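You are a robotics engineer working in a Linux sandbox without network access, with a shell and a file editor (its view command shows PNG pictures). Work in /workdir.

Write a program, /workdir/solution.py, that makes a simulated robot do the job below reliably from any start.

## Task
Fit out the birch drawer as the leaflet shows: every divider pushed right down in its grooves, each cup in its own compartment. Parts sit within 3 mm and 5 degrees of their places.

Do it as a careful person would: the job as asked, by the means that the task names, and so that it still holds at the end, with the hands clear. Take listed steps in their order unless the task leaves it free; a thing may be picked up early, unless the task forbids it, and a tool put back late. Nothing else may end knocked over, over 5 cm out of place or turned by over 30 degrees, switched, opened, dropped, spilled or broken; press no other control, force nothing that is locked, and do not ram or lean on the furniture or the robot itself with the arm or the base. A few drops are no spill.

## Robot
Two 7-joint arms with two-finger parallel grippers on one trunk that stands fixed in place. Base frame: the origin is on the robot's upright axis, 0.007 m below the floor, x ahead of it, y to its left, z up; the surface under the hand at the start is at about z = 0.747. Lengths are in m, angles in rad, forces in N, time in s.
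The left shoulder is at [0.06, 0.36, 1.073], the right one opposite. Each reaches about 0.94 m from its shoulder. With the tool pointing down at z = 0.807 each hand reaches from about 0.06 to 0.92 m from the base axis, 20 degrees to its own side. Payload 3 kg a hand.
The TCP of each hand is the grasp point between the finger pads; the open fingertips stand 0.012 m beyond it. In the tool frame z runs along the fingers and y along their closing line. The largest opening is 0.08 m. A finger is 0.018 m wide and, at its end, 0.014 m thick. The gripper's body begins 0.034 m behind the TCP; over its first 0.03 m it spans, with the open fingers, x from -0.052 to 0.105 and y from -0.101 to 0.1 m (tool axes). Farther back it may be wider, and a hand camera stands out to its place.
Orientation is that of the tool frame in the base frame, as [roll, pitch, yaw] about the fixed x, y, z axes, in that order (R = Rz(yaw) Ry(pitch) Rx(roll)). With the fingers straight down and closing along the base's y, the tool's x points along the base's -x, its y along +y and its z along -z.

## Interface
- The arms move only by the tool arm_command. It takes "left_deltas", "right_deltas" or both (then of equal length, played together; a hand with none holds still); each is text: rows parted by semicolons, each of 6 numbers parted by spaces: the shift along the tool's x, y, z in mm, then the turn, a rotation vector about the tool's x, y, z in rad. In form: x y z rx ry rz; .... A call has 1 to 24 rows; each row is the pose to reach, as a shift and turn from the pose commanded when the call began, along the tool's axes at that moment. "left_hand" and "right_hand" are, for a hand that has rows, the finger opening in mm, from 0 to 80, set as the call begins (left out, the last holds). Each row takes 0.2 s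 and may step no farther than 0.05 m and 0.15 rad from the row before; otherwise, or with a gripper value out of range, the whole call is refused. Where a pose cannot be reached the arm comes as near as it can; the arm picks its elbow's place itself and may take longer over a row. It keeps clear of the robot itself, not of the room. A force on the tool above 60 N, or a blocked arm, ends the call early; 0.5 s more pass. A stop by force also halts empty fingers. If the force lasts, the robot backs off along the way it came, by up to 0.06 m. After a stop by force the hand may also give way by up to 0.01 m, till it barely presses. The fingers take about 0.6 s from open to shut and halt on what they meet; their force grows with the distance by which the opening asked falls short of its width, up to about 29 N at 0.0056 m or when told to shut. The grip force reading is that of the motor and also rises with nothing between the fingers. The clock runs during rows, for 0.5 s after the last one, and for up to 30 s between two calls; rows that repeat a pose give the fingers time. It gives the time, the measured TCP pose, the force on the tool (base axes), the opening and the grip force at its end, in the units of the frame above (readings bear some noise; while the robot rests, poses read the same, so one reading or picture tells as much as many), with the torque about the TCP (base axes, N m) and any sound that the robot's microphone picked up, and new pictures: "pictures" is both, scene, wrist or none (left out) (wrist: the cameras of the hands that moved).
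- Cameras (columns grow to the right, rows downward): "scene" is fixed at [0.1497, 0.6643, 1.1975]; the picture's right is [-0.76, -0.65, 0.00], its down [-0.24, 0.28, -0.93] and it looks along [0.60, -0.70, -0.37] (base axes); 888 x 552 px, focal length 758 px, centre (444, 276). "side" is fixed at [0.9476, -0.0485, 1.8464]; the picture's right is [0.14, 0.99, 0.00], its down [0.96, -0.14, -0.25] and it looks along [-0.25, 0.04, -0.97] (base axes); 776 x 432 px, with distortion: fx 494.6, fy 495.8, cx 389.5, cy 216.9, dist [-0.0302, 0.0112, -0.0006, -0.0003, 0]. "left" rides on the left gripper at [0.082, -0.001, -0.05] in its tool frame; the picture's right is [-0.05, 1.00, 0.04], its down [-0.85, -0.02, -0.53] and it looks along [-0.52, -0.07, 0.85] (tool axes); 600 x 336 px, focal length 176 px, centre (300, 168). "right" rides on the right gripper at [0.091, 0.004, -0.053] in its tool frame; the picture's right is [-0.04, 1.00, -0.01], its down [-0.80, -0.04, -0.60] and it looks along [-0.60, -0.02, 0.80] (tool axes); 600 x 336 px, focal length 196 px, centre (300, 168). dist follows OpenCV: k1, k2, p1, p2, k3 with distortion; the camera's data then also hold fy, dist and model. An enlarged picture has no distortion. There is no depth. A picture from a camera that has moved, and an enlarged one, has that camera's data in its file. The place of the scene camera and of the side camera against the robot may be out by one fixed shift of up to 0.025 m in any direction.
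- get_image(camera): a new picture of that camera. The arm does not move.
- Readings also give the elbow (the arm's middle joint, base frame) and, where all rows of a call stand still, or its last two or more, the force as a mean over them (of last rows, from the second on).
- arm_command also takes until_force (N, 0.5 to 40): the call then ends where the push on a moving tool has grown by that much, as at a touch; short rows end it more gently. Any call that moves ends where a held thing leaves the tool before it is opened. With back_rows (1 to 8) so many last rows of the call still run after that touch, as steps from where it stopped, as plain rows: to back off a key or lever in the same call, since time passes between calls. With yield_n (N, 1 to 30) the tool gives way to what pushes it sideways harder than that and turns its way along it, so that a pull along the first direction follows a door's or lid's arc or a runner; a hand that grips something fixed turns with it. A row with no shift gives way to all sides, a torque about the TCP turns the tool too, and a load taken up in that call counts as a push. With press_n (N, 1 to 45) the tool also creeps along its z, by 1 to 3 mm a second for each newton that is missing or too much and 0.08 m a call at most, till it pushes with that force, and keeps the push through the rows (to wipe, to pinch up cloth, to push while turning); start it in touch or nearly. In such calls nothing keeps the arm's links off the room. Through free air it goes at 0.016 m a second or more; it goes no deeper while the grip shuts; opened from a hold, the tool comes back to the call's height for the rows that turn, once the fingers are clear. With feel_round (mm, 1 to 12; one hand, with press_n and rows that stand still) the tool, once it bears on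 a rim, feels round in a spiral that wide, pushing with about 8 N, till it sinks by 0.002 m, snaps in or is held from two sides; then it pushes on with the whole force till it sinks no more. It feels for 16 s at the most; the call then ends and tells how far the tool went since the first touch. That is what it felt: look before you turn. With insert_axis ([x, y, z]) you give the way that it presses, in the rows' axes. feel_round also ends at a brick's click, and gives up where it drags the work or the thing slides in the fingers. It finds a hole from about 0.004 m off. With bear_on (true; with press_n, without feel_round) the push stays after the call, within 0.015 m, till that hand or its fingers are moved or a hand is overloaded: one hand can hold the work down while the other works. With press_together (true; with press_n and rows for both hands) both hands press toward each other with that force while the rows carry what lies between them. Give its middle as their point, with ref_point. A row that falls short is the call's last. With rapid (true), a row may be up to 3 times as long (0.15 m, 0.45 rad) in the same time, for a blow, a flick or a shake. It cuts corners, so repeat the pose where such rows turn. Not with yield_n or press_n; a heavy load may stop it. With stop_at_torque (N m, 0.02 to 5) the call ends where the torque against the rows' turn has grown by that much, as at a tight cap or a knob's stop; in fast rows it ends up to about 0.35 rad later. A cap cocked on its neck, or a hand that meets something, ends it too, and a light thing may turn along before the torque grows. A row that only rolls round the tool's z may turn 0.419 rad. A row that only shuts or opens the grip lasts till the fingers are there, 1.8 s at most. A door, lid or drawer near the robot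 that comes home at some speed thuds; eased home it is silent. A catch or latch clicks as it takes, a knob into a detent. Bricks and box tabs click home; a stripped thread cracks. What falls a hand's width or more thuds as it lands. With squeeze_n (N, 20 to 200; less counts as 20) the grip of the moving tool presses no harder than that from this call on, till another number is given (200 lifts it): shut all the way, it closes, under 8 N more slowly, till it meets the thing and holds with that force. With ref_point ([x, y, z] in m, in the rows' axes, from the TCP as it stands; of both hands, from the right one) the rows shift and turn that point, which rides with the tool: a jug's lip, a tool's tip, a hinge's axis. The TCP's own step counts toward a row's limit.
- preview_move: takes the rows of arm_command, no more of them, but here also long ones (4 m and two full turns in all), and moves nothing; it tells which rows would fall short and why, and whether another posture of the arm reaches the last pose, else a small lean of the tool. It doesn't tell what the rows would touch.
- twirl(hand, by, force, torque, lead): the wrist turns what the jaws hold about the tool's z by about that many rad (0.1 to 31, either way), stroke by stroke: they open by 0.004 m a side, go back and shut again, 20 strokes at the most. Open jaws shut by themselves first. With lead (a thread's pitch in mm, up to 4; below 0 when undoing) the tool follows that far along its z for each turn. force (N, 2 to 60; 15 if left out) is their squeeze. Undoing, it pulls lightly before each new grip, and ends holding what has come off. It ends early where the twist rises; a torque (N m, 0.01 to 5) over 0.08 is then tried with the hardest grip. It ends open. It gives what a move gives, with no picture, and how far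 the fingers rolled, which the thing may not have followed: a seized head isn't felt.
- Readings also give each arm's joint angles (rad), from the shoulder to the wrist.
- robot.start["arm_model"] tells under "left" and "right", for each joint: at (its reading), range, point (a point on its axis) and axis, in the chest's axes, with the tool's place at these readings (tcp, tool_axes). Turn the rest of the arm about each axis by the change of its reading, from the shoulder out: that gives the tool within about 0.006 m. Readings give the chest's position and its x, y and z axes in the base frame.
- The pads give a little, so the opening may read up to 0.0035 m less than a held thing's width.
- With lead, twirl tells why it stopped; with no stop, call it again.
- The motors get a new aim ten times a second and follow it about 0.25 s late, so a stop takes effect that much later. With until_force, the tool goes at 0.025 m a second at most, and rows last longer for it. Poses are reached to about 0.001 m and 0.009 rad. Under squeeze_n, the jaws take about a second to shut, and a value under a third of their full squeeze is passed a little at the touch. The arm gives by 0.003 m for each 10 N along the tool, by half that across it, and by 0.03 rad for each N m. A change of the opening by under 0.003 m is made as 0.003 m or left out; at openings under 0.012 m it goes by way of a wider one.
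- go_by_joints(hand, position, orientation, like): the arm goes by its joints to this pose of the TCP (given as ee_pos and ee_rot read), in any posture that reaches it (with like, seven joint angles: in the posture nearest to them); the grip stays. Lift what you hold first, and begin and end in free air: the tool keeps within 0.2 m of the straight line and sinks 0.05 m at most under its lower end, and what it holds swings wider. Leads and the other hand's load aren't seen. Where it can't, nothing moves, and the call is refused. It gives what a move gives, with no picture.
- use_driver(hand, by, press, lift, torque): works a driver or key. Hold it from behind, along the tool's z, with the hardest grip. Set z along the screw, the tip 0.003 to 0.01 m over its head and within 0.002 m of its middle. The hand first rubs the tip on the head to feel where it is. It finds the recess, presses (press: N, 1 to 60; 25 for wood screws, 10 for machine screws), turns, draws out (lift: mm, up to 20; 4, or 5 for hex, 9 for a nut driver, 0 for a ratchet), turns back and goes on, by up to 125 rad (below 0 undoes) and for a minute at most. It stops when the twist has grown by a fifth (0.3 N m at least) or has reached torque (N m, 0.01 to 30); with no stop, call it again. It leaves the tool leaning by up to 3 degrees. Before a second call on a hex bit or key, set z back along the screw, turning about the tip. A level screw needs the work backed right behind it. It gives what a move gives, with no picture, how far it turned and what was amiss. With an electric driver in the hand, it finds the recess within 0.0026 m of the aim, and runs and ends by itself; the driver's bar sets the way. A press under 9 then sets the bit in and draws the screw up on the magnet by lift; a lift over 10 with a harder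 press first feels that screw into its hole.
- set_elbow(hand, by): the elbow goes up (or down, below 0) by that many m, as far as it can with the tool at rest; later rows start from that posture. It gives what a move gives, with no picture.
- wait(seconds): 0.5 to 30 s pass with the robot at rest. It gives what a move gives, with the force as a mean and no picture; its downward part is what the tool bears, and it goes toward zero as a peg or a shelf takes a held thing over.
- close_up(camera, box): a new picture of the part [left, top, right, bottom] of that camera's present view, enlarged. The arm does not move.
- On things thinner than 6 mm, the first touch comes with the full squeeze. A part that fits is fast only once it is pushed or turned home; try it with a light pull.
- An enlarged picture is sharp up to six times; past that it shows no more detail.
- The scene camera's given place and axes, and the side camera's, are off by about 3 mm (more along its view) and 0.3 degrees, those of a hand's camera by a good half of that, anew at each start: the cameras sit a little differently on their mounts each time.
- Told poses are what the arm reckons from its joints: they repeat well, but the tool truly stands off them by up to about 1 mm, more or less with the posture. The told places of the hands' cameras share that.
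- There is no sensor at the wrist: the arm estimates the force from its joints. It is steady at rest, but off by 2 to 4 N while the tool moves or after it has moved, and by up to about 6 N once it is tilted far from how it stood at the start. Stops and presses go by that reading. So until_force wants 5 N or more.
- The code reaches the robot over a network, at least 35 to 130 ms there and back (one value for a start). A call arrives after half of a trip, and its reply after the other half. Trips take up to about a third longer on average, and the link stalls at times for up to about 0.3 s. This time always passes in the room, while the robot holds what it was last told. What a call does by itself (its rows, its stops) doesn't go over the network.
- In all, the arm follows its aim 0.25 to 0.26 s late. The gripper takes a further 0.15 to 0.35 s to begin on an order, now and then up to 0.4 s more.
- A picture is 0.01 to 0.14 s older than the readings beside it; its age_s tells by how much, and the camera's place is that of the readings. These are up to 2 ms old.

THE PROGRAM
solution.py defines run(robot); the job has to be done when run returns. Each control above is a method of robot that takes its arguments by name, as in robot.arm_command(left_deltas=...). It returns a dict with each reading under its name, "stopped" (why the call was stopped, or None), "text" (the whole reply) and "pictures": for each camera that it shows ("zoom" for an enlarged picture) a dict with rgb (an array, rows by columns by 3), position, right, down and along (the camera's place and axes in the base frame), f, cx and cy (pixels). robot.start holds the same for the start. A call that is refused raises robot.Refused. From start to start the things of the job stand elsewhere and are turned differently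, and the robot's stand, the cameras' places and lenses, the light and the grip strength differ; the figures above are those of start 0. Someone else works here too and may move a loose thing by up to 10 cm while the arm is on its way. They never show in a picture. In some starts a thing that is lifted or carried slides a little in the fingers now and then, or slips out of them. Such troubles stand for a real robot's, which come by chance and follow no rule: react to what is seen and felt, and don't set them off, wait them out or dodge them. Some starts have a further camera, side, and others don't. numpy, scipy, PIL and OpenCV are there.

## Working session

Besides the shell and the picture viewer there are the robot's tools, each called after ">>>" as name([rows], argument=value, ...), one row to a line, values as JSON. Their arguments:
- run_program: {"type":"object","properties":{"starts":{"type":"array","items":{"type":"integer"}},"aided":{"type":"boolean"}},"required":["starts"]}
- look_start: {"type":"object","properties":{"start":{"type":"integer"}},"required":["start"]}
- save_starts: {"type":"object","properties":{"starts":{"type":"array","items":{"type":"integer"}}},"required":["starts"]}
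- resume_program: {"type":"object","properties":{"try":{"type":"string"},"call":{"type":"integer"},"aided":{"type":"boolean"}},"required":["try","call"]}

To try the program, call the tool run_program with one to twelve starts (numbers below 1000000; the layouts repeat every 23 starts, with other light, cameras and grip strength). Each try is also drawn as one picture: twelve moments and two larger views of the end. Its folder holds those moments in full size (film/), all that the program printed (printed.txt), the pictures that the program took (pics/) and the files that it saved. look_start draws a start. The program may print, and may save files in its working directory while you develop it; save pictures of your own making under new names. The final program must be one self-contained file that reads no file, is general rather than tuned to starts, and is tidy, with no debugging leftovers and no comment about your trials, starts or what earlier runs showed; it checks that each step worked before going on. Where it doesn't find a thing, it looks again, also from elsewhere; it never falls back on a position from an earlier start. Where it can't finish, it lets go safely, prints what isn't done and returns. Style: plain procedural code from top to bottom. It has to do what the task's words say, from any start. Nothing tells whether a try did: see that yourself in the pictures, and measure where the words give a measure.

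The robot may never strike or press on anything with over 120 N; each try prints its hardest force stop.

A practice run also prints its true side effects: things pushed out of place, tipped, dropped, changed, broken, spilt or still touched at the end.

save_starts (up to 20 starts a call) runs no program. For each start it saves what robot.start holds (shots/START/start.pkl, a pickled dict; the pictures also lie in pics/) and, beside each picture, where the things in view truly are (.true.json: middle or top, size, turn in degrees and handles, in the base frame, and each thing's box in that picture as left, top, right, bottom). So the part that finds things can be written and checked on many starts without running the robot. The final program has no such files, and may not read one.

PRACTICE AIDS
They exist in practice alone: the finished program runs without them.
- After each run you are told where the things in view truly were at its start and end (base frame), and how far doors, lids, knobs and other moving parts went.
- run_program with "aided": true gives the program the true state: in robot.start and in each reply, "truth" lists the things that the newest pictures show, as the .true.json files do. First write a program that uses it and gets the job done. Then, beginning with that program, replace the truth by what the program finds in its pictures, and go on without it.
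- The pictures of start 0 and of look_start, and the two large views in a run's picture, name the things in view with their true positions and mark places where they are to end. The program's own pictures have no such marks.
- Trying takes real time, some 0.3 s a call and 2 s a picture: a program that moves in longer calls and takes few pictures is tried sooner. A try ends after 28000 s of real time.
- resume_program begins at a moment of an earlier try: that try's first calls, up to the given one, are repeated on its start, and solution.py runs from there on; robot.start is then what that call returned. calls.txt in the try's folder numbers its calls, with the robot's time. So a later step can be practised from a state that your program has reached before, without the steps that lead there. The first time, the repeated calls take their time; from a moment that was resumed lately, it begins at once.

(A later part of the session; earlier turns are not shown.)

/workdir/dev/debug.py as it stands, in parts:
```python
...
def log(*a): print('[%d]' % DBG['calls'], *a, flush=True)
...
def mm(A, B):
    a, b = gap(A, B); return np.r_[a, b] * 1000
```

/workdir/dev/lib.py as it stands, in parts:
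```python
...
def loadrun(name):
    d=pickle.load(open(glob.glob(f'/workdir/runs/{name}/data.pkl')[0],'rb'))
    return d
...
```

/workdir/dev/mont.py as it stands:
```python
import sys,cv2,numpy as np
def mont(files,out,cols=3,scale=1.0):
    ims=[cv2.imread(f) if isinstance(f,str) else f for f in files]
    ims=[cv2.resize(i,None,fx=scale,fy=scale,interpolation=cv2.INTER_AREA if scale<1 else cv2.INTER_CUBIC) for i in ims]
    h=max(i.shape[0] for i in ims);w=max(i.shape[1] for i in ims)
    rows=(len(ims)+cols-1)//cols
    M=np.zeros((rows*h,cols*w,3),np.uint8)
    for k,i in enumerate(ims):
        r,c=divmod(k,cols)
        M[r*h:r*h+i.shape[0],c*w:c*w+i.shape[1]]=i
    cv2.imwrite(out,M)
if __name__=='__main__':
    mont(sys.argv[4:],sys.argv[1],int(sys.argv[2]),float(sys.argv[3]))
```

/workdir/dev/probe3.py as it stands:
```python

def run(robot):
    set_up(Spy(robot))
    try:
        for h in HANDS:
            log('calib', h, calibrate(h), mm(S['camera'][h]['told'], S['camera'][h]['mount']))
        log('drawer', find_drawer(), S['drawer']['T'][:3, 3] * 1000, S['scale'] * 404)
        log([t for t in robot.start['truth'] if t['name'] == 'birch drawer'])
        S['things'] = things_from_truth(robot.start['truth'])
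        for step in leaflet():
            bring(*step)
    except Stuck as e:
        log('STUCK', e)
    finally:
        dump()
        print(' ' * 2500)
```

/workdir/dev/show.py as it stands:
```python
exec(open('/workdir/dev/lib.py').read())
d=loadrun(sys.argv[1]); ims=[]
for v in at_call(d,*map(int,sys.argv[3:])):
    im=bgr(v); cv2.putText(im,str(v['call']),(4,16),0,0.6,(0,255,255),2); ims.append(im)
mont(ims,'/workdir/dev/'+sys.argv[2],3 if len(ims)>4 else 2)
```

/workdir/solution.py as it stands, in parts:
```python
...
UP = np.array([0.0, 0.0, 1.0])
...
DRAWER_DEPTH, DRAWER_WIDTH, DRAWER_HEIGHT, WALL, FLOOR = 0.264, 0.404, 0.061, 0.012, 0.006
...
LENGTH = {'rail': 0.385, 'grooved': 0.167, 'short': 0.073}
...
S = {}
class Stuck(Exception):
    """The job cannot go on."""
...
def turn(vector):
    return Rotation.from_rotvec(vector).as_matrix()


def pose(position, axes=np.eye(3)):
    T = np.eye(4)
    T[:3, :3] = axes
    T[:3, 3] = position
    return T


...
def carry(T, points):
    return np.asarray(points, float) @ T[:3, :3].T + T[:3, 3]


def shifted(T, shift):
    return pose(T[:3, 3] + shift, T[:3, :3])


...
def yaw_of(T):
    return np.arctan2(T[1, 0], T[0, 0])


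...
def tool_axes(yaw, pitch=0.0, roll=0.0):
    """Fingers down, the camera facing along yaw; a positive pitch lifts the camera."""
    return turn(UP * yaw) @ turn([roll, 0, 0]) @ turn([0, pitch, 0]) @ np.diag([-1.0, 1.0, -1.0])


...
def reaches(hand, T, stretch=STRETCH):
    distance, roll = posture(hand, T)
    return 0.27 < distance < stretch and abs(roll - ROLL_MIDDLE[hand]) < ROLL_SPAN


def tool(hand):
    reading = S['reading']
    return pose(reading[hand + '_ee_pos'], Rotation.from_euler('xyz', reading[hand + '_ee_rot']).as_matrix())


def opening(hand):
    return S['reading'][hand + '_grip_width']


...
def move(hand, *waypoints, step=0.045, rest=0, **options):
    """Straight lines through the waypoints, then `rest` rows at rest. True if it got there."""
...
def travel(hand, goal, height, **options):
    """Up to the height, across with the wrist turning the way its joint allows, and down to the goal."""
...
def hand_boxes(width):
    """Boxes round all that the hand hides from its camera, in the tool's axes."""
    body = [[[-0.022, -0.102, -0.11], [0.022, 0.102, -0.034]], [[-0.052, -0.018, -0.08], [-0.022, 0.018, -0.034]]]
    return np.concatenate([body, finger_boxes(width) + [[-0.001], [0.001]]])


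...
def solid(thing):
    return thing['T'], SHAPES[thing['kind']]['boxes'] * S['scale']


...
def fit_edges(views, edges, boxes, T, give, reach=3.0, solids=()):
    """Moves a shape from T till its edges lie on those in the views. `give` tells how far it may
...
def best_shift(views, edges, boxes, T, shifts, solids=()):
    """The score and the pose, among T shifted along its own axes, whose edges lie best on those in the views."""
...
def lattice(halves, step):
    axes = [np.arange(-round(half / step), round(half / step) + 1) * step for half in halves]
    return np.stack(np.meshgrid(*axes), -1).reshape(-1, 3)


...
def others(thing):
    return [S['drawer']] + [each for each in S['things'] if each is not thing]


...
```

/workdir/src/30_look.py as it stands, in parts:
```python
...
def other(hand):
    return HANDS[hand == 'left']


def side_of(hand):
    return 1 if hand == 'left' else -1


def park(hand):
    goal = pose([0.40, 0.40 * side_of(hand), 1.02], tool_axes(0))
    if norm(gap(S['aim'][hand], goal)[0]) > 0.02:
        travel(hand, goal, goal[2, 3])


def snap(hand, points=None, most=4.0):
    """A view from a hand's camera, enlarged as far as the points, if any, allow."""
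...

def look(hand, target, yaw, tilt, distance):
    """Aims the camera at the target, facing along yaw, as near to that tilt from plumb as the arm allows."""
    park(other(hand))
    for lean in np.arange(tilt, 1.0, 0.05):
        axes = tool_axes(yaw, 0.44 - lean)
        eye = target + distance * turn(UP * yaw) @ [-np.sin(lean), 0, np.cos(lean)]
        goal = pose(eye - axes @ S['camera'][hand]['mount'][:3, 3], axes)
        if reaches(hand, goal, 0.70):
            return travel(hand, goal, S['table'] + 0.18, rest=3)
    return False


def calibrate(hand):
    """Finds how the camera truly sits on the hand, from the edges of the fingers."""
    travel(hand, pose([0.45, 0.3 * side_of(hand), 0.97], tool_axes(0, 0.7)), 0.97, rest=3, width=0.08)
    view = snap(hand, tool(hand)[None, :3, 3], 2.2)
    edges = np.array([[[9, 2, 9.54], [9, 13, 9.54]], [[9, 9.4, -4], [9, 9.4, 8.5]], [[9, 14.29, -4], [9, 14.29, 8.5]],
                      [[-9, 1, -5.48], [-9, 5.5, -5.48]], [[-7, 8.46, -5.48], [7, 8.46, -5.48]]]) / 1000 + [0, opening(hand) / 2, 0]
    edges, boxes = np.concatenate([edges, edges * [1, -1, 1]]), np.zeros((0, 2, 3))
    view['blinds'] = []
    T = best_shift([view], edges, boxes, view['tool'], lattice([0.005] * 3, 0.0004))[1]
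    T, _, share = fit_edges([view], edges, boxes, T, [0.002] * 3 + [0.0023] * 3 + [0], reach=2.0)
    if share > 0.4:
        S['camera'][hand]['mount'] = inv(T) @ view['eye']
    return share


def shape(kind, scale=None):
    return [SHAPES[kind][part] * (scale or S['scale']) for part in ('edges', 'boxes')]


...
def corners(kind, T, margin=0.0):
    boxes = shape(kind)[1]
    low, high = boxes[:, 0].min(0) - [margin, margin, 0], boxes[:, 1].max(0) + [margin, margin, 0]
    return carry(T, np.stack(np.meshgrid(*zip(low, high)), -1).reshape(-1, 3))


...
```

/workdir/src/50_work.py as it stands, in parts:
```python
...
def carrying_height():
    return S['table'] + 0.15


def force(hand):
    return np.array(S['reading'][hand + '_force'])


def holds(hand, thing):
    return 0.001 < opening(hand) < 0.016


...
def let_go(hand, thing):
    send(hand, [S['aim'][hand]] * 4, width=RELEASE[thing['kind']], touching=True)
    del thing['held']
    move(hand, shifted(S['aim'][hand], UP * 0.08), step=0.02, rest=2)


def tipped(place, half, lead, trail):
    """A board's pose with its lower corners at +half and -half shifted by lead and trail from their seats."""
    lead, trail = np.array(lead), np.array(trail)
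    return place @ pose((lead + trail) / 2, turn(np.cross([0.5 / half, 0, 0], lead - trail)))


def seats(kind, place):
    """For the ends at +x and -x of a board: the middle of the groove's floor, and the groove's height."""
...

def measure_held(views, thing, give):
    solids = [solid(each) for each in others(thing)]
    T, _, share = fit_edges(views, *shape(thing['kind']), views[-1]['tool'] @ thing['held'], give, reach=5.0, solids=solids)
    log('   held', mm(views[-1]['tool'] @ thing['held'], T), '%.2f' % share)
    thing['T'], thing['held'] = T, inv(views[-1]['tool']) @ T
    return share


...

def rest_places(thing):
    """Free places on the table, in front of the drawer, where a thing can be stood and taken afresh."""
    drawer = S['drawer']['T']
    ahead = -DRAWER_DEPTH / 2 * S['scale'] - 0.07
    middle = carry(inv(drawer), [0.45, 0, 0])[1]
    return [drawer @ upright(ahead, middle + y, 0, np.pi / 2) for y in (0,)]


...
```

View /workdir/dev/b3.png

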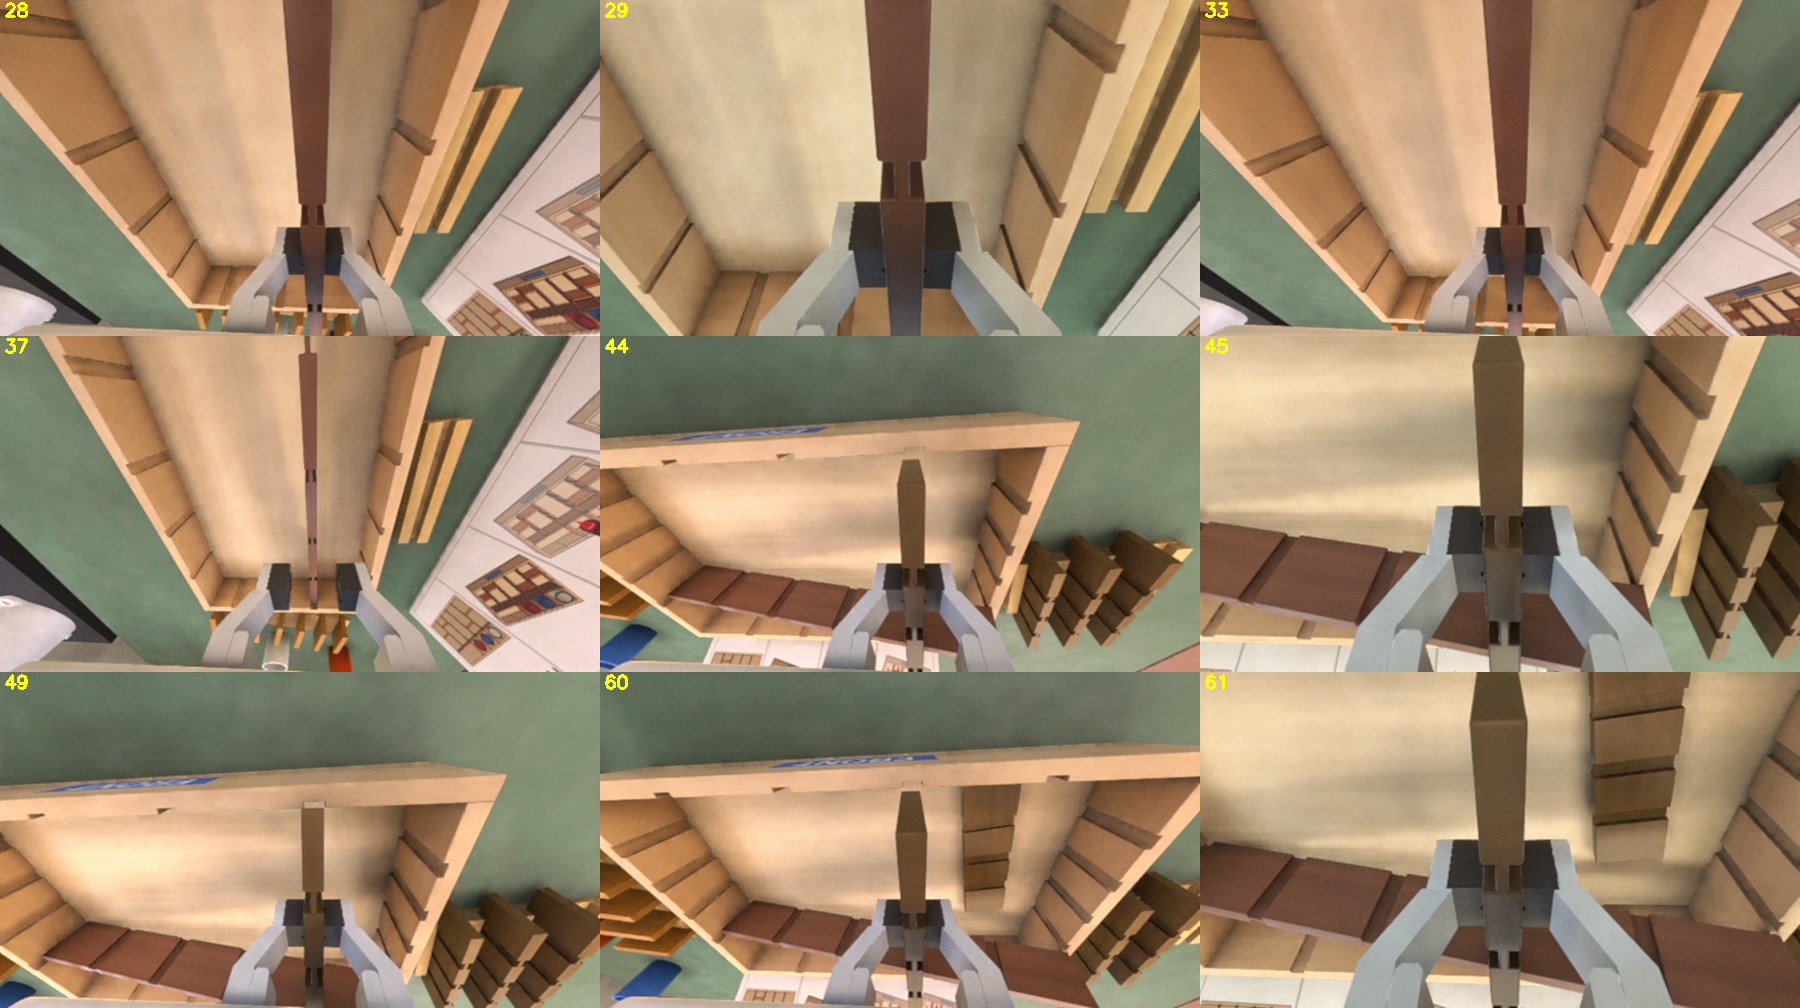

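```bash
cd /workdir && cat > dev/tr.py <<'E'
exec(open('/workdir/dev/lib.py').read())
d=loadrun(sys.argv[1]); seen=set()
for v in d['views']:
    for t in v['truth'] or []:
        k=(t['name'],tuple(t['centre']),t['yaw'],t['tilt'],tuple(t['foot_top_z']))
        if k not in seen and v['call']>=int(sys.argv[2]) and v['call']<=int(sys.argv[3]): print(v['call'],*k)
        seen.add(k)
E
python3 dev/tr.py 010_start0 20 70
```

```text
23 long drawer rail (0.491, 0.001, 0.768) 92.0 0 (0.747, 0.789)
28 long drawer rail (0.727, 0.016, 0.834) 92.0 0 (0.813, 0.855)
33 birch drawer (0.682, 0.014, 0.775) -88.0 0 (0.747, 0.804)
33 long drawer rail (0.725, 0.017, 0.822) 92.0 1 (0.799, 0.845)
37 birch drawer (0.682, 0.016, 0.775) -88.0 0 (0.747, 0.804)
37 long drawer rail (0.725, 0.017, 0.798) 92.0 8 (0.752, 0.844)
44 long drawer rail (0.726, 0.017, 0.798) 92.0 8 (0.752, 0.844)
44 grooved divider (0.643, 0.12, 0.838) -179.0 8 (0.807, 0.868)
49 birch drawer (0.683, 0.017, 0.775) -88.0 0 (0.747, 0.804)
49 long drawer rail (0.727, 0.018, 0.798) 92.0 8 (0.752, 0.844)
49 grooved divider (0.643, 0.122, 0.822) -179.0 19 (0.777, 0.867)
53 birch drawer (0.683, 0.017, 0.775) -88.0 0 (0.747, 0.803)
53 long drawer rail (0.731, 0.02, 0.799) 90.0 8 (0.752, 0.845)
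53 grooved divider (0.649, 0.122, 0.757) -170.0 90 (0.753, 0.762)
60 grooved divider (0.646, 0.051, 0.834) -178.0 0 (0.813, 0.855)
65 grooved divider (0.645, 0.052, 0.81) -178.0 1 (0.789, 0.832)
69 grooved divider (0.646, 0.052, 0.773) -178.0 0 (0.753, 0.794)
```

```bash
cd /workdir && python3 - <<'E'
p='src/30_look.py'; s=open(p).read()
a=s.index("def look("); b=s.index("def calibrate")
s=s[:a]+'''def viewpoint(hand, target, yaw, tilt, distance):
    """The tool pose at which the camera faces along yaw and sees the target at that tilt from plumb."""
    axes = tool_axes(yaw, max(0.44 - tilt, -0.4))
    eye = target + distance * turn(UP * yaw) @ [-np.sin(tilt), 0, np.cos(tilt)]
    return pose(eye - axes @ S['camera'][hand]['mount'][:3, 3], axes)


def look(hand, target, yaw, tilt, distance):
    """Aims the camera at the target, as near to that tilt as the arm allows."""
    park(other(hand))
    for lean in np.arange(tilt, 1.0, 0.05):
        goal = viewpoint(hand, target, yaw, lean, distance)
        if reaches(hand, goal, 0.70):
            return travel(hand, goal, S['table'] + 0.18, rest=3)
    return False


def watch(hand, T):
    """Brings the idle hand to where it sees the face of a board at T, from its own side of the table."""
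    options = []
    for yaw in -side_of(hand) * np.radians(np.arange(30, 151, 5)):
        goal = viewpoint(hand, np.r_[T[:2, 3], S['table'] + 0.08], yaw, 1.15, 0.35)
        if reaches(hand, goal, 0.69) and goal[0, 3] < 0.8 and abs(goal[1, 3]) < 0.45:
            options.append((abs(np.cos(yaw - yaw_of(T))) ** 2 + 0.1 * abs(yaw), goal))
    travel(hand, min(options, key=lambda option: option[0])[1], S['table'] + 0.18)


'''+s[b:]
open(p,'w').write(s)

p='src/50_work.py'; s=open(p).read()
a=s.index("def measure_held"); b=s.index("def rest_places")
s=s[:a]+'''def fitted():
    return [thing for thing in S['things'] if 'place' in thing]


def measure_drawer(views):
    """Fits the drawer anew, and in it the dividers that have grooves. Gives the share of its edges found."""
    before = S['drawer']['T']
    solids = [solid(thing) for thing in S['things']]
    T = best_shift(views, *shape('drawer'), before, lattice([0.006, 0.006, 0], 0.0006), solids)[1]
    T, _, share = fit_edges(views, *shape('drawer'), T, [0.003, 0.003, 0.002, 0.003, 0.003, 0.02, 0], reach=4.0, solids=solids)
    log('   drawer', mm(before, T), '%.2f' % share)
    S['drawer']['T'] = T
    for thing in fitted():
        thing['T'] = T @ thing['place']
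    for thing in fitted():
        if thing['kind'] in ('rail', 'grooved'):
            thing['T'] = fit_edges(views, *shape(thing['kind']), thing['T'], [0.0005, 0.0005, 0, 0, 0, 0.003, 0],
                                   solids=[solid(each) for each in others(thing)])[0]
    return share


def register(views):
    """Corrects the place of the camera that took these views by how they show the drawer."""
    drawer = S['drawer']
    edges = np.concatenate([carry(inv(drawer['T']) @ thing['T'], shape(thing['kind'])[0])
                            for thing in [drawer] + fitted() if thing['kind'] in ('drawer', 'rail', 'grooved')])
    boxes, solids = shape('drawer')[1], [solid(thing) for thing in S['things']]
    across = lattice([0.005, 0.005, 0], 0.0004) @ (inv(drawer['T']) @ views[0]['eye'])[:3, :3].T
    T = best_shift(views, edges, boxes, drawer['T'], across, solids)[1]
    T, _, share = fit_edges(views, edges, boxes, T, [0.001] * 3 + [0.002] * 3 + [0], solids=solids)
    log('   register', mm(drawer['T'], T), '%.2f' % share)
    for view in views:
        view['eye'] = drawer['T'] @ inv(T) @ view['eye']


def side_views(hand, thing):
    """The idle hand's views of a thing and of the drawer under it."""
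    T, kind = thing['T'], thing['kind']
    points = corners(kind, T, 0.012)
    points = np.concatenate([points + UP * 0.005, np.c_[points[:, :2], np.full(8, S['table'] + 0.04)]])
    ahead = carry(inv(T), points)[:, 0] > 0
    views = [snap(other(hand), part, 5.0) for part in ([points[ahead], points[~ahead]] if kind == 'rail' else [points])]
    for view in views:
        view['blinds'].append((tool(hand), hand_boxes(opening(hand))))
    register(views)
    return views


def measure_held(hand, thing, own, play):
    """Finds how a thing sits in the fingers: across by the hand's own views, along and in height by the idle hand's."""
    T = own[0]['tool'] if own else tool(hand)
    thing['T'] = before = T @ thing['held']
    side = side_views(hand, thing)
    edges, boxes = shape(thing['kind'])
    solids = [solid(each) for each in others(thing)]
    reach = np.abs(edges[..., 0]).max()
    turns = np.arange(-round(play / 0.0008), round(play / 0.0008) + 1) * 0.0008 / reach
    found = max((best_shift(side, edges, boxes, T @ pose(np.zeros(3), turn([0, angle, 0])) @ thing['held'],
                            lattice([play, 0, play], 0.0005), solids) for angle in turns), key=lambda trial: trial[0])[1]
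    if thing['kind'] == 'cup':
        found, _, share = fit_edges(own + side, edges, boxes, found, [0.003, 0.003, 0.003, 0.05, 0.05, 0, 0], reach=5.0, solids=solids)
    else:
        if own:
            found = fit_edges(own, edges, boxes, found, [0, 0.0004, 0, 0.002, 0, 0.004, 0], solids=solids)[0]
        found, _, share = fit_edges(side, edges, boxes, found, [0.002, 0, 0.002, 0, 0.02, 0, 0], solids=solids)
    log('   held', mm(before, found), '%.2f' % share)
    thing['T'], thing['held'] = found, inv(T) @ found
    return share


def hover(hand, thing, goal):
    watch(other(hand), goal)
    travel(hand, shifted(goal, UP * ((DRAWER_HEIGHT - FLOOR) * S['scale'] + 0.015)) @ inv(thing['held']), carrying_height(), rest=4)
    if not holds(hand, thing):
        raise Stuck('slipped')
    thing['T'] = tool(hand) @ thing['held']
    own = [snap(hand)]
    measure_drawer(own)
    measure_held(hand, thing, own, 0.006)


def fit_divider(hand, thing, goal):
    kind, scale = thing['kind'], S['scale']
    place = inv(S['drawer']['T']) @ goal
    half = LENGTH[kind] / 2 * scale
    hover(hand, thing, goal)
    (front, front_height), (back, back_height) = seats(kind, place)
    goal = S['drawer']['T'] @ place
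    goal = tipped(goal, half, *(carry(inv(goal), [front, back]) - [[half, 0, 0], [-half, 0, 0]]))
    log('   seat', mm(S['drawer']['T'] @ place, goal), 'span %.1f' % ((norm(front - back) - 2 * half) * 1000))
    sways = (0.001 + 0.013 * half) * np.array([0] + [1, 1, -1, -1] * 3 + [0])
    depths = np.linspace(-0.001, 0.0035, len(sways))
    if back_height > front_height:
        half = -half
    high, low = max(front_height, back_height), min(front_height, back_height)

    def at(along, lead, trail, lead_sway=0.0, trail_sway=0.0):
        along *= np.sign(half)
        return tipped(goal, half, [along, lead_sway, min(lead, trail)], [along, trail_sway, trail]) @ inv(thing['held'])

    def ends(tag):
        log('   ' + tag, (carry(inv(goal) @ tool(hand) @ thing['held'], [[half, 0, 0], [-half, 0, 0]]) - [[half, 0, high], [-half, 0, low]]).ravel() * 1000, force(hand))

    move(hand, at(-0.001, high + 0.002, max(high + 0.002, low + 0.008)), rest=1)
    ends('A')
    move(hand, *[at(-0.001, high - depth, max(high, low + 0.006) - depth, lead_sway=sway) for sway, depth in zip(sways, depths)], touching=True)
    ends('B')
    move(hand, at(0.001, high - 0.0035, max(high, low + 0.006) - 0.0035), at(0.001, high - 0.0035, low + 0.0025),
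         *[at(0.001, high - 0.0035, low - depth, trail_sway=sway) for sway, depth in zip(sways, depths)], at(0, high, low - 0.005), touching=True)
    ends('D')
    measure_held(hand, thing, [], 0.004)
    ends('D2')
    if carry(inv(goal) @ thing['T'], [[half, 0, 0], [-half, 0, 0]])[:, 2].max() > low - 0.002:
        raise Stuck('missed the groove')
    move(hand, at(0, high, low - 0.008), at(0, high, -0.003), step=0.004, until_force=10, touching=True)
    ends('E')
    log('   depth %.1f' % ((inv(goal) @ tool(hand) @ thing['held'])[2, 3] * 1000))
    thing['T'], thing['place'] = goal, place
    let_go(hand, thing)


def fit_cup(hand, thing, goal):
    place = inv(S['drawer']['T']) @ goal
    hover(hand, thing, goal)
    goal = S['drawer']['T'] @ place
    move(hand, shifted(goal, UP * 0.06) @ inv(thing['held']), shifted(goal, -UP * 0.001) @ inv(thing['held']), step=0.005, until_force=8, touching=True)
    log('   cup', mm(goal, tool(hand) @ thing['held']), force(hand))
    thing['T'], thing['place'] = goal, place
    let_go(hand, thing)


'''+s[b:]
open(p,'w').write(s)
E
cat > dev/p.sh <<'E'
#!/bin/bash
grep -v "^ *$" /workdir/runs/$1/printed.txt | sed 's/  */ /g; s/\[ /[/g; s/the force on the tool changed by as much as was asked.*/FORCE/' | cut -c1-${W:-170}
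E
chmod +x dev/p.sh; cat src/*.py dev/debug.py dev/probe3.py > solution.py
```

```text
(no output)
```

>>> run_program(starts=[0], aided=true)

```text
start 0: the program ran to its end; ended at 665 s after 305 calls; force stops 0; side effects: none; picture: runs/011_start0/film.png
truly, at the start (base frame, m): birch drawer middle [0.682, 0.014, 0.775], turned -88.0 degrees; long drawer rail middle [0.849, 0.003, 0.773], turned 94.0 degrees; grooved divider middle [0.729, 0.385, 0.773], turned -169.0 degrees; grooved divider middle [0.737, 0.344, 0.773], turned -169.0 degrees; grooved divider middle [0.745, 0.303, 0.773], turned -169.0 degrees; grooved divider middle [0.753, 0.262, 0.773], turned -169.0 degrees; short divider middle [0.554, -0.254, 0.773], turned -101.0 degrees; short divider middle [0.592, -0.261, 0.773], turned -101.0 degrees; short divider middle [0.63, -0.269, 0.773], turned -101.0 degrees; short divider middle [0.668, -0.276, 0.773], turned -101.0 degrees; short divider middle [0.707, -0.284, 0.773], turned -101.0 degrees; short divider middle [0.745, -0.291, 0.773], turned -101.0 degrees; short divider middle [0.783, -0.298, 0.773], turned -101.0 degrees; white organizer cup middle [0.654, -0.386, 0.776], turned -106.0 degrees; blue organizer cup middle [0.944, -0.441, 0.776], turned -52.0 degrees; red organizer cup middle [0.798, -0.437, 0.776], turned -105.0 degrees
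truly, at the end (base frame, m): birch drawer middle [0.797, 0.022, 0.775], turned -107.0 degrees; long drawer rail middle [0.839, 0.01, 0.773], turned 73.0 degrees; grooved divider middle [0.795, 0.136, 0.773], turned 163.0 degrees; grooved divider middle [0.773, 0.067, 0.773], turned 163.0 degrees; grooved divider middle [0.753, -0.002, 0.773], turned 163.0 degrees; grooved divider middle [0.732, -0.071, 0.774], turned 163.0 degrees; short divider middle [0.905, 0.102, 0.773], turned -17.0 degrees; short divider middle [0.884, 0.033, 0.773], turned 163.0 degrees; short divider middle [0.863, -0.036, 0.773], turned 163.0 degrees; short divider middle [0.805, 0.171, 0.773], turned -106.0 degrees; short divider middle [0.82, 0.092, 0.773], turned -108.0 degrees; short divider middle [0.707, -0.025, 0.773], turned -107.0 degrees; short divider middle [0.721, -0.105, 0.774], turned -108.0 degrees; white organizer cup middle [0.77, 0.181, 0.805], turned -26.0 degrees; blue organizer cup middle [0.772, 0.109, 0.801], turned -153.0 degrees; red organizer cup middle [0.765, 0.034, 0.8], turned -132.0 degrees
```

```bash
cd /workdir; dev/p.sh 011_start0 | tail -n +5 | grep -v "relocate\|shut\| B \| E \|REPLY.*FORCE"
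```

```text
[9] rail relay right cost 11.5 [-125.77 0. 37.61] pitch -0.10 roll 0.20
[18] down [-1.5 0.9 1.3] [0.73 0.12 -0.18 -0.29 -3. 2.97]
[20] rail direct left cost 0.4 [-0. 0. 31.61] pitch -0.00 roll 0.00
[27] REPLY None right hand out of reach, approached as far as the arm can: row 8 (row 8: the arm would meet the other arm; short by 0.04 m and 0.07 rad)
[29] drawer [-0.74 0.35 -0.4 -2.24 1.87 -0.87] 0.93
[31] register [0.29 0.41 -0.24 1.86 -5.47 0.58] 0.91
[31] held [0.49 -0.09 -0.21 0.2 2.91 -1.96] 0.63
[31] seat [-0. -0. 0. -0. 0. 0.] span -0.0
[32] A [-0.92 0.01 2.3 -0.89 0.96 6.81] [-0.1 0.2 0. ]
[34] D [0.54 0.01 -5.6 0.55 -0.47 -6.07] [0.5 1.4 -1.2]
[36] register [0.32 0.49 -0.19 1.96 -5.13 1.14] 0.90
[36] held [-1.12 -0. -0.2 -0.02 10.51 -0. ] 0.79
[36] D2 [-0.58 0.01 -7.67 -0.57 -0.48 -4.4 ] [0.5 1.4 -1.2]
[37] depth -0.3
[40] grooved divider direct left cost 1.0 [18.5 0. 31.61] pitch -0.00 roll 0.00
[49] drawer [0.7 0.1 -0.1 -0.04 -4.19 0.08] 0.90
[50] register [-0.71 1.69 -1.09 8.16 -1.13 -2.63] 0.87
[50] held [-0.22 -0.06 0.21 -0.06 -0.33 -1.4 ] 0.78
[50] seat [-0.43 0.14 -0. -0. -0. -1.79] span 0.9
[51] A [-0.64 -0.39 1.81 -0.64 -0.08 11.26] [-0.3 0. -1.1]
[53] D [0.37 0.13 -14.38 0.37 0.13 -5.23] [-1.8 0.5 -0.8]
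[54] register [-0.45 1.85 -0.5 3.74 -0.55 1.53] 0.89
[54] held [-0.68 -0. -0.2 -0. -2.46 0. ] 0.81
[54] D2 [-0.3 0.13 -14.39 -0.3 0.13 -5.62] [-1.8 0.5 -0.8]
[55] depth 0.7
[58] grooved divider direct left cost 1.0 [18.5 0. 31.61] pitch -0.00 roll 0.00
[67] drawer [-0.12 0.05 0.37 0.48 0.25 -0.34] 0.93
[68] register [-0.01 1.1 -0.44 4.24 1.12 0.08] 0.87
[68] held [0.64 -0.05 -0.51 0.08 6.77 -0.48] 0.69
[68] seat [-0.22 0.16 -0. -0. -0. -2.06] span 0.4
[69] A [-0.7 -0.57 2.11 -0.7 -0.8 11.78] [0.1 0.2 -0.8]
[71] D [0.33 0.6 -14.19 0.33 0.37 -5.3 ] [0.2 1.5 -0.4]
[72] register [0.17 0.66 -0.44 3.07 -1.73 0.12] 0.90
[72] held [-0.57 0. 0.64 0. -8.79 0. ] 0.69
[72] D2 [-0.25 0.6 -12.87 -0.24 0.37 -5.34] [0.2 1.5 -0.4]
[73] depth 0.4
[76] grooved divider direct left cost 1.1 [18.5 0. 31.61] pitch -0.00 roll 0.00
[85] drawer [-0.15 -0.14 -0.03 1.2 0.5 0.43] 0.93
[86] register [0.32 1.09 -0.12 0.54 -1.24 -1.64] 0.89
[86] held [0.73 -0.05 -0.9 0.18 3.52 -0.57] 0.71
[86] seat [-0.28 0.31 -0. -0. -0. -3.98] span 0.6
[87] A [-1.01 0.06 0.86 -1.01 0.07 10.87] [-0.2 1.9 -0.3]
[89] D [0.32 0.31 -15.16 0.32 0.17 -5.61] [-0.4 0.6 -0.2]
[90] register [0.29 0.95 -0.61 3.37 -3.01 -1.62] 0.88
[90] held [-0.43 -0. 0.99 -0. -5.63 0. ] 0.83
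[90] D2 [-0.1 0.31 -13.74 -0.1 0.17 -5.06] [-0.4 0.6 -0.2]
[91] depth 0.5
[94] grooved divider direct left cost 1.1 [18.5 0. 31.61] pitch -0.00 roll 0.00
[103] drawer [0.15 -0.14 -0.24 0.76 -0.05 0.23] 0.92
[104] register [0.22 1.04 0.03 1.6 -3.02 -1.32] 0.88
[104] held [0.4 -0.08 -0.63 0.02 -1.2 0.19] 0.71
[104] seat [-0.46 0.15 -0. 0. -0. -1.93] span 0.9
[105] A [-1.02 -0.57 2.53 -1.01 -0.17 11.96] [0.1 0.1 -0.8]
[107] D [0.44 0.43 -13.85 0.45 0.53 -3.95] [-1. 0.7 0.1]
[108] register [0.24 1.15 0.12 2.32 -2.01 -1.39] 0.93
[108] held [-0.64 -0. 0.13 -0. -4.25 0. ] 0.80
[108] D2 [-0.19 0.43 -13.39 -0.19 0.53 -4.15] [-1. 0.7 0.1]
[109] depth 0.6
[112] back divider direct left cost 1.2 [0. 0. 37.61] pitch -0.00 roll 0.00
[119] REPLY None right hand out of reach, approached as far as the arm can: row 2 (row 2: the arm would meet the other arm; short by 0.015 m and 0.052 rad)
[121] drawer [0.33 0.27 -0.07 -2.22 -3.24 0.35] 0.91
[122] register [-1.55 -0.19 1.07 -2.06 4.74 -5.4 ] 0.85
[122] held [0.44 0.06 -0.68 1.06 -27.38 -2.55] 0.60
[122] seat [0.12 -0.51 0. 0. 0. 15.18] span -0.2
[123] A [-0.96 -0.02 1.42 -0.96 -0.05 10.7 ] [-0.4 1. 0. ]
[125] D [0.47 -0.07 -14.95 0.47 -0.3 -5.34] [-1.2 0.8 -1. ]
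[126] register [-1.04 0.04 0.71 -1.55 2.48 -5.43] 0.84
[126] held [-0.04 0. 0.14 0. 6.67 0. ] 0.66
[126] D2 [0.43 -0.07 -15.04 0.43 -0.3 -4.98] [-1.2 0.8 -1. ]
[127] depth 0.3
[130] back divider direct right cost 2.4 [11.1 0. 37.61] pitch -0.10 roll 0.00
[139] drawer [-0.64 0.72 -0.68 1.39 2.24 -0.39] 0.91
[140] register [-0.94 -0.33 1.5 0.73 1.3 -1.28] 0.87
[140] held [0.36 -0.21 -0.51 -0.19 -4.54 2.15] 0.71
[140] seat [-0.19 0.62 -0. 0. 0. 18.48] span -0.4
[141] A [0.74 0.45 1.64 0.74 0.27 11.03] [-0.4 0.5 -0.5]
[143] D [-0. 0.42 -14.86 -0. 0.4 -5.47] [0. -0.5 0.2]
[144] register [-0.47 -0.28 1.42 0.07 1.49 -1.23] 0.81
[144] held [0.38 0. -0.5 0. -5.76 -0. ] 0.74
[144] D2 [0.38 0.42 -15.56 0.38 0.4 -5.77] [0. -0.5 0.2]
[145] depth 0.1
[148] back divider direct right cost 1.3 [-0. 0. 37.61] pitch -0.10 roll 0.00
[157] drawer [0.26 -0.22 0.43 0.78 2.29 0.92] 0.92
[158] register [-0.76 -0.41 1.15 1.31 0.35 -2.25] 0.87
[158] held [-0.09 -0.01 -0.93 0.22 -1.35 -2.24] 0.75
[158] seat [-0.17 0.41 -0. 0. 0. 12.04] span -0.3
[159] A [1.16 -0.07 1.61 1.16 -0.06 10.77] [0.5 0.9 0. ]
[161] D [0.06 0.08 -14.26 0.06 0.01 -4.76] [0.6 -0.7 0.1]
[162] register [-0.61 -0.44 0.88 -0.32 1.17 -1.92] 0.82
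[162] held [-0.01 0. 0.43 -0. -1.19 0. ] 0.85
[162] D2 [0.06 0.08 -13.87 0.06 0.01 -4.29] [0.6 -0.7 0.1]
[163] depth 0.5
[166] cross divider direct right cost 1.4 [-0. 0. 37.61] pitch -0.00 roll 0.00
[175] drawer [0.16 -0.29 -0.3 2.24 -1.78 -0.93] 0.90
[176] register [-0.11 -1.3 1.51 -6.2 0.81 -1.76] 0.93
[176] held [0.15 -0.02 -0.6 -0.28 3.29 -2.51] 0.73
[176] seat [0. 0.46 -0. -0. 0. 13.63] span 0.0
[177] A [1.13 0.78 1.78 1.13 0.47 10.97] [-0.9 0.4 0.4]
[179] D [-0.23 0.11 -13.45 -0.23 0.27 -4.41] [-0.9 -0.1 -0.1]
[180] register [-0.21 -1.26 1.52 -6.55 0.54 -1.43] 0.93
[180] held [0.34 0. 0.07 0. -13.86 0. ] 0.82
[180] D2 [0.11 0.11 -13.85 0.11 0.27 -3.86] [-0.9 -0.1 -0.1]
[181] depth 0.2
[184] cross divider direct right cost 1.0 [-0. 0. 37.61] pitch -0.00 roll 0.00
[193] drawer [0.14 0.02 0.1 -0.49 0.47 0.43] 0.95
[194] register [-0.69 -0.66 1.71 -3.65 1.07 -0.12] 0.78
[194] held [0.48 -0.09 -1.19 -0.81 0.48 1.2 ] 0.71
[194] seat [0.06 0.47 -0. -0. -0. -10.07] span -0.1
[195] A [-0.5 0.76 2.59 -0.26 0.61 8.29] [-0.9 0.3 0. ]
[197] D [0.66 0.15 -4.24 0.66 0.19 -4.67] [-2. -0.4 2.4]
[198] register [-0.78 -0.76 1.79 -4.75 0.85 -1.21] 0.76
[198] held [-0.01 0. -0.05 0. -3.28 0. ] 0.86
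[198] D2 [0.65 0.15 -4.18 0.65 0.19 -4.83] [-2. -0.4 2.4]
[199] depth 0.3
[202] cross divider direct right cost 1.0 [-0. 0. 37.61] pitch -0.00 roll 0.00
[211] drawer [0.06 0.46 0.41 -0.52 -1.37 -0.06] 0.93
[212] register [1.09 -3.11 0.06 -3.61 -0.9 -1.63] 0.88
[212] held [-0.72 -0.08 0.03 1.99 -2.68 3.82] 0.85
[212] seat [-0.17 1.05 -0. -0. 0. 6.56] span 0.1
[213] A [-1.06 0.75 2.15 -0.8 0.94 8.09] [0.7 -1.1 0. ]
[215] D [0.51 0.1 -3.97 0.51 0.14 -4.44] [-2.2 -0.2 3.3]
[216] register [0. -1.94 0.56 -2.81 0.62 0.38] 0.83
[216] held [0.35 0. 0.06 0. 0.39 0. ] 0.87
[216] D2 [0.86 0.1 -3.92 0.86 0.13 -4.36] [-2.2 -0.2 3.3]
[217] depth 0.6
[220] cross divider direct right cost 0.5 [-0. 0. 31.61] pitch -0.00 roll 0.00
[229] drawer [0.01 0.01 0.25 1.96 0.8 0.15] 0.95
[230] register [0.36 -2.18 0.1 -3.76 -0.38 -1.76] 0.86
[230] held [0.12 -0.1 0.53 0.09 1.11 0.84] 0.85
[230] seat [-0.38 0.38 0. 0. 0. -11.14] span 0.8
[231] A [-1.75 0.34 2.24 -1.75 0.14 11.68] [0.1 -0.1 -0.2]
[233] D [0.11 0.14 -14.65 0.11 -0.13 -5.22] [-3.4 0.4 0.8]
[234] register [0.57 -2.5 -0.22 -4.69 -1.2 -1.9 ] 0.84
[234] held [-0.03 0. -0.05 0. -5.4 0. ] 0.91
[234] D2 [0.08 0.14 -14.53 0.08 -0.13 -5.45] [-3.4 0.4 0.8]
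[235] depth 0.4
[238] white cup relay right cost 0.0 [0. 24.51 56.34] pitch -0.00 roll 0.00
[247] down [-1. 0.3 3.2] [0.03 0.11 -0.38 4.36 -3.11 -2.4 ]
[249] white cup direct left cost 0.0 [-24.51 0. 56.34] pitch -0.00 roll 0.00
[256] REPLY None right hand out of reach, approached as far as the arm can: row 7 (row 7: the arm would meet the other arm; short by 0.024 m and 0.035 rad)
[257] REPLY None left hand out of reach, approached as far as the arm can: row 1 (row 1: the arm would meet the other arm; short by 0.033 m and 0.0 rad)
[258] drawer [1.96 -0.61 -0.46 -4.14 -1.67 2.27] 0.94
[259] register [-0.41 2.11 -0.95 1.28 -0.81 -1.11] 0.99
[259] held [4.41 6.33 -3.39 106.16 16.52 0.1 ] 0.51
[262] cup [-1.42 -0.98 38.74 0.12 3.17 -1.18] [-0.1 2. 0.3]
[265] blue cup relay right cost 3.1 [-12.25 -21.22 56.34] pitch 0.60 roll 0.00
[275] down [-1. 0.8 1.2] [1.28 0.32 -0.86 3.35 1.14 -1.18]
[277] blue cup direct left cost 0.0 [21.22 -12.25 56.34] pitch -0.00 roll 0.00
[284] REPLY None right hand out of reach, approached as far as the arm can: row 7 (row 7: the arm would meet the other arm; short by 0.024 m and 0.035 rad)
[286] drawer [0.01 -4.19 0.42 -1.24 -0.16 4.13] 0.32
[287] register [-0.84 -5.4 -2.59 0.26 0.22 2.09] 0.38
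[287] held [-5.69 -0.18 3.48 4.95 -0.15 0.02] 0.57
[288] cup [0.49 0.79 43.89 6.31 5.3 0.83] [0.1 2.1 0. ]
[291] red cup direct right cost 0.5 [-6.34 -23.67 56.34] pitch -0.00 roll 0.00
[300] drawer [2.52 7.12 -0.22 -2.98 -0.16 -3.88] 0.41
[301] register [-3.66 -3.45 3.18 1.5 -2.93 1.27] 0.22
[301] held [1.87 -0.08 -4.23 -17.25 23.72 -0.66] 0.51
[302] cup [0.76 -0.3 37.73 0.15 -1.06 1.06] [-0.6 -0.3 -1. ]
```

```bash
cd /workdir && python3 dev/tr.py 011_start0 236 310 | grep -v divider; dev/p.sh 011_start0 | sed -n '/^\[238/,/^\[277/p'; sed -n 254,268p runs/011_start0/calls.txt | tr '\n' ';'; python3 dev/show.py 011_start0 b4.png 30 31 50 54 122 194 258 259 265
```

```text
252 white organizer cup (0.491, 0.0, 0.776) -60.0 0 (0.747, 0.804)
258 white organizer cup (0.49, 0.0, 0.803) -58.0 0 (0.774, 0.831)
265 birch drawer (0.797, 0.022, 0.775) -107.0 0 (0.747, 0.803)
265 long drawer rail (0.839, 0.01, 0.773) 73.0 0 (0.753, 0.794)
265 white organizer cup (0.77, 0.181, 0.805) -26.0 40 (0.763, 0.846)
280 blue organizer cup (0.492, 0.002, 0.776) -161.0 0 (0.747, 0.804)
286 blue organizer cup (0.761, 0.088, 0.847) -151.0 1 (0.818, 0.876)
291 white organizer cup (0.77, 0.181, 0.805) -26.0 40 (0.763, 0.847)
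291 blue organizer cup (0.772, 0.109, 0.801) -153.0 41 (0.755, 0.847)
300 red organizer cup (0.763, 0.013, 0.847) -135.0 1 (0.818, 0.876)
305 red organizer cup (0.765, 0.034, 0.8) -132.0 44 (0.756, 0.844)
[238] white cup relay right cost 0.0 [0. 24.51 56.34] pitch -0.00 roll 0.00
[241] relocate cup [0.84 0.42 -0. 0. 0. 0. ] 0.56
[243] shut 0.0042 [-0.9 -0.2 0.7] 28.6
[247] down [-1. 0.3 3.2] [0.03 0.11 -0.38 4.36 -3.11 -2.4 ]
[249] white cup direct left cost 0.0 [-24.51 0. 56.34] pitch -0.00 roll 0.00
[252] relocate cup [-0.56 0.94 0. 0. -0. -0. ] 0.43
[254] shut 0.0042 [0.2 1.6 1.5] 29.3
[256] REPLY None right hand out of reach, approached as far as the arm can: row 7 (row 7: the arm would meet the other arm; short by 0.024 m and 0.035 rad)
[257] REPLY None left hand out of reach, approached as far as the arm can: row 1 (row 1: the arm would meet the other arm; short by 0.033 m and 0.0 rad)
[258] drawer [1.96 -0.61 -0.46 -4.14 -1.67 2.27] 0.94
[259] register [-0.41 2.11 -0.95 1.28 -0.81 -1.11] 0.99
[259] held [4.41 6.33 -3.39 106.16 16.52 0.1 ] 0.51
[262] REPLY stopped in row 23 (left hand): FORCE
[262] cup [-1.42 -0.98 38.74 0.12 3.17 -1.18] [-0.1 2. 0.3]
[265] blue cup relay right cost 3.1 [-12.25 -21.22 56.34] pitch 0.60 roll 0.00
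[269] relocate cup [0.81 -1.49 0. -0. -0. 0. ] 0.51
[271] shut 0.0053 [-0.6 -0.2 -1.9] 29.3
[275] REPLY stopped in row 4 (right hand): FORCE
[275] down [-1. 0.8 1.2] [1.28 0.32 -0.86 3.35 1.14 -1.18]
[277] blue cup direct left cost 0.0 [21.22 -12.25 56.34] pitch -0.00 roll 0.00
254 553.5 s arm_command;255 555.1 s arm_command;256 557.6 s arm_command;257 558.4 s arm_command;258 558.5 s get_image;259 558.7 s close_up;260 564.3 s arm_command;261 569.7 s arm_command;262 574.9 s arm_command;263 576.5 s arm_command;264 578.3 s arm_command;265 578.4 s get_image;266 582.9 s arm_command;267 588.3 s arm_command;268 589.1 s arm_command;
```

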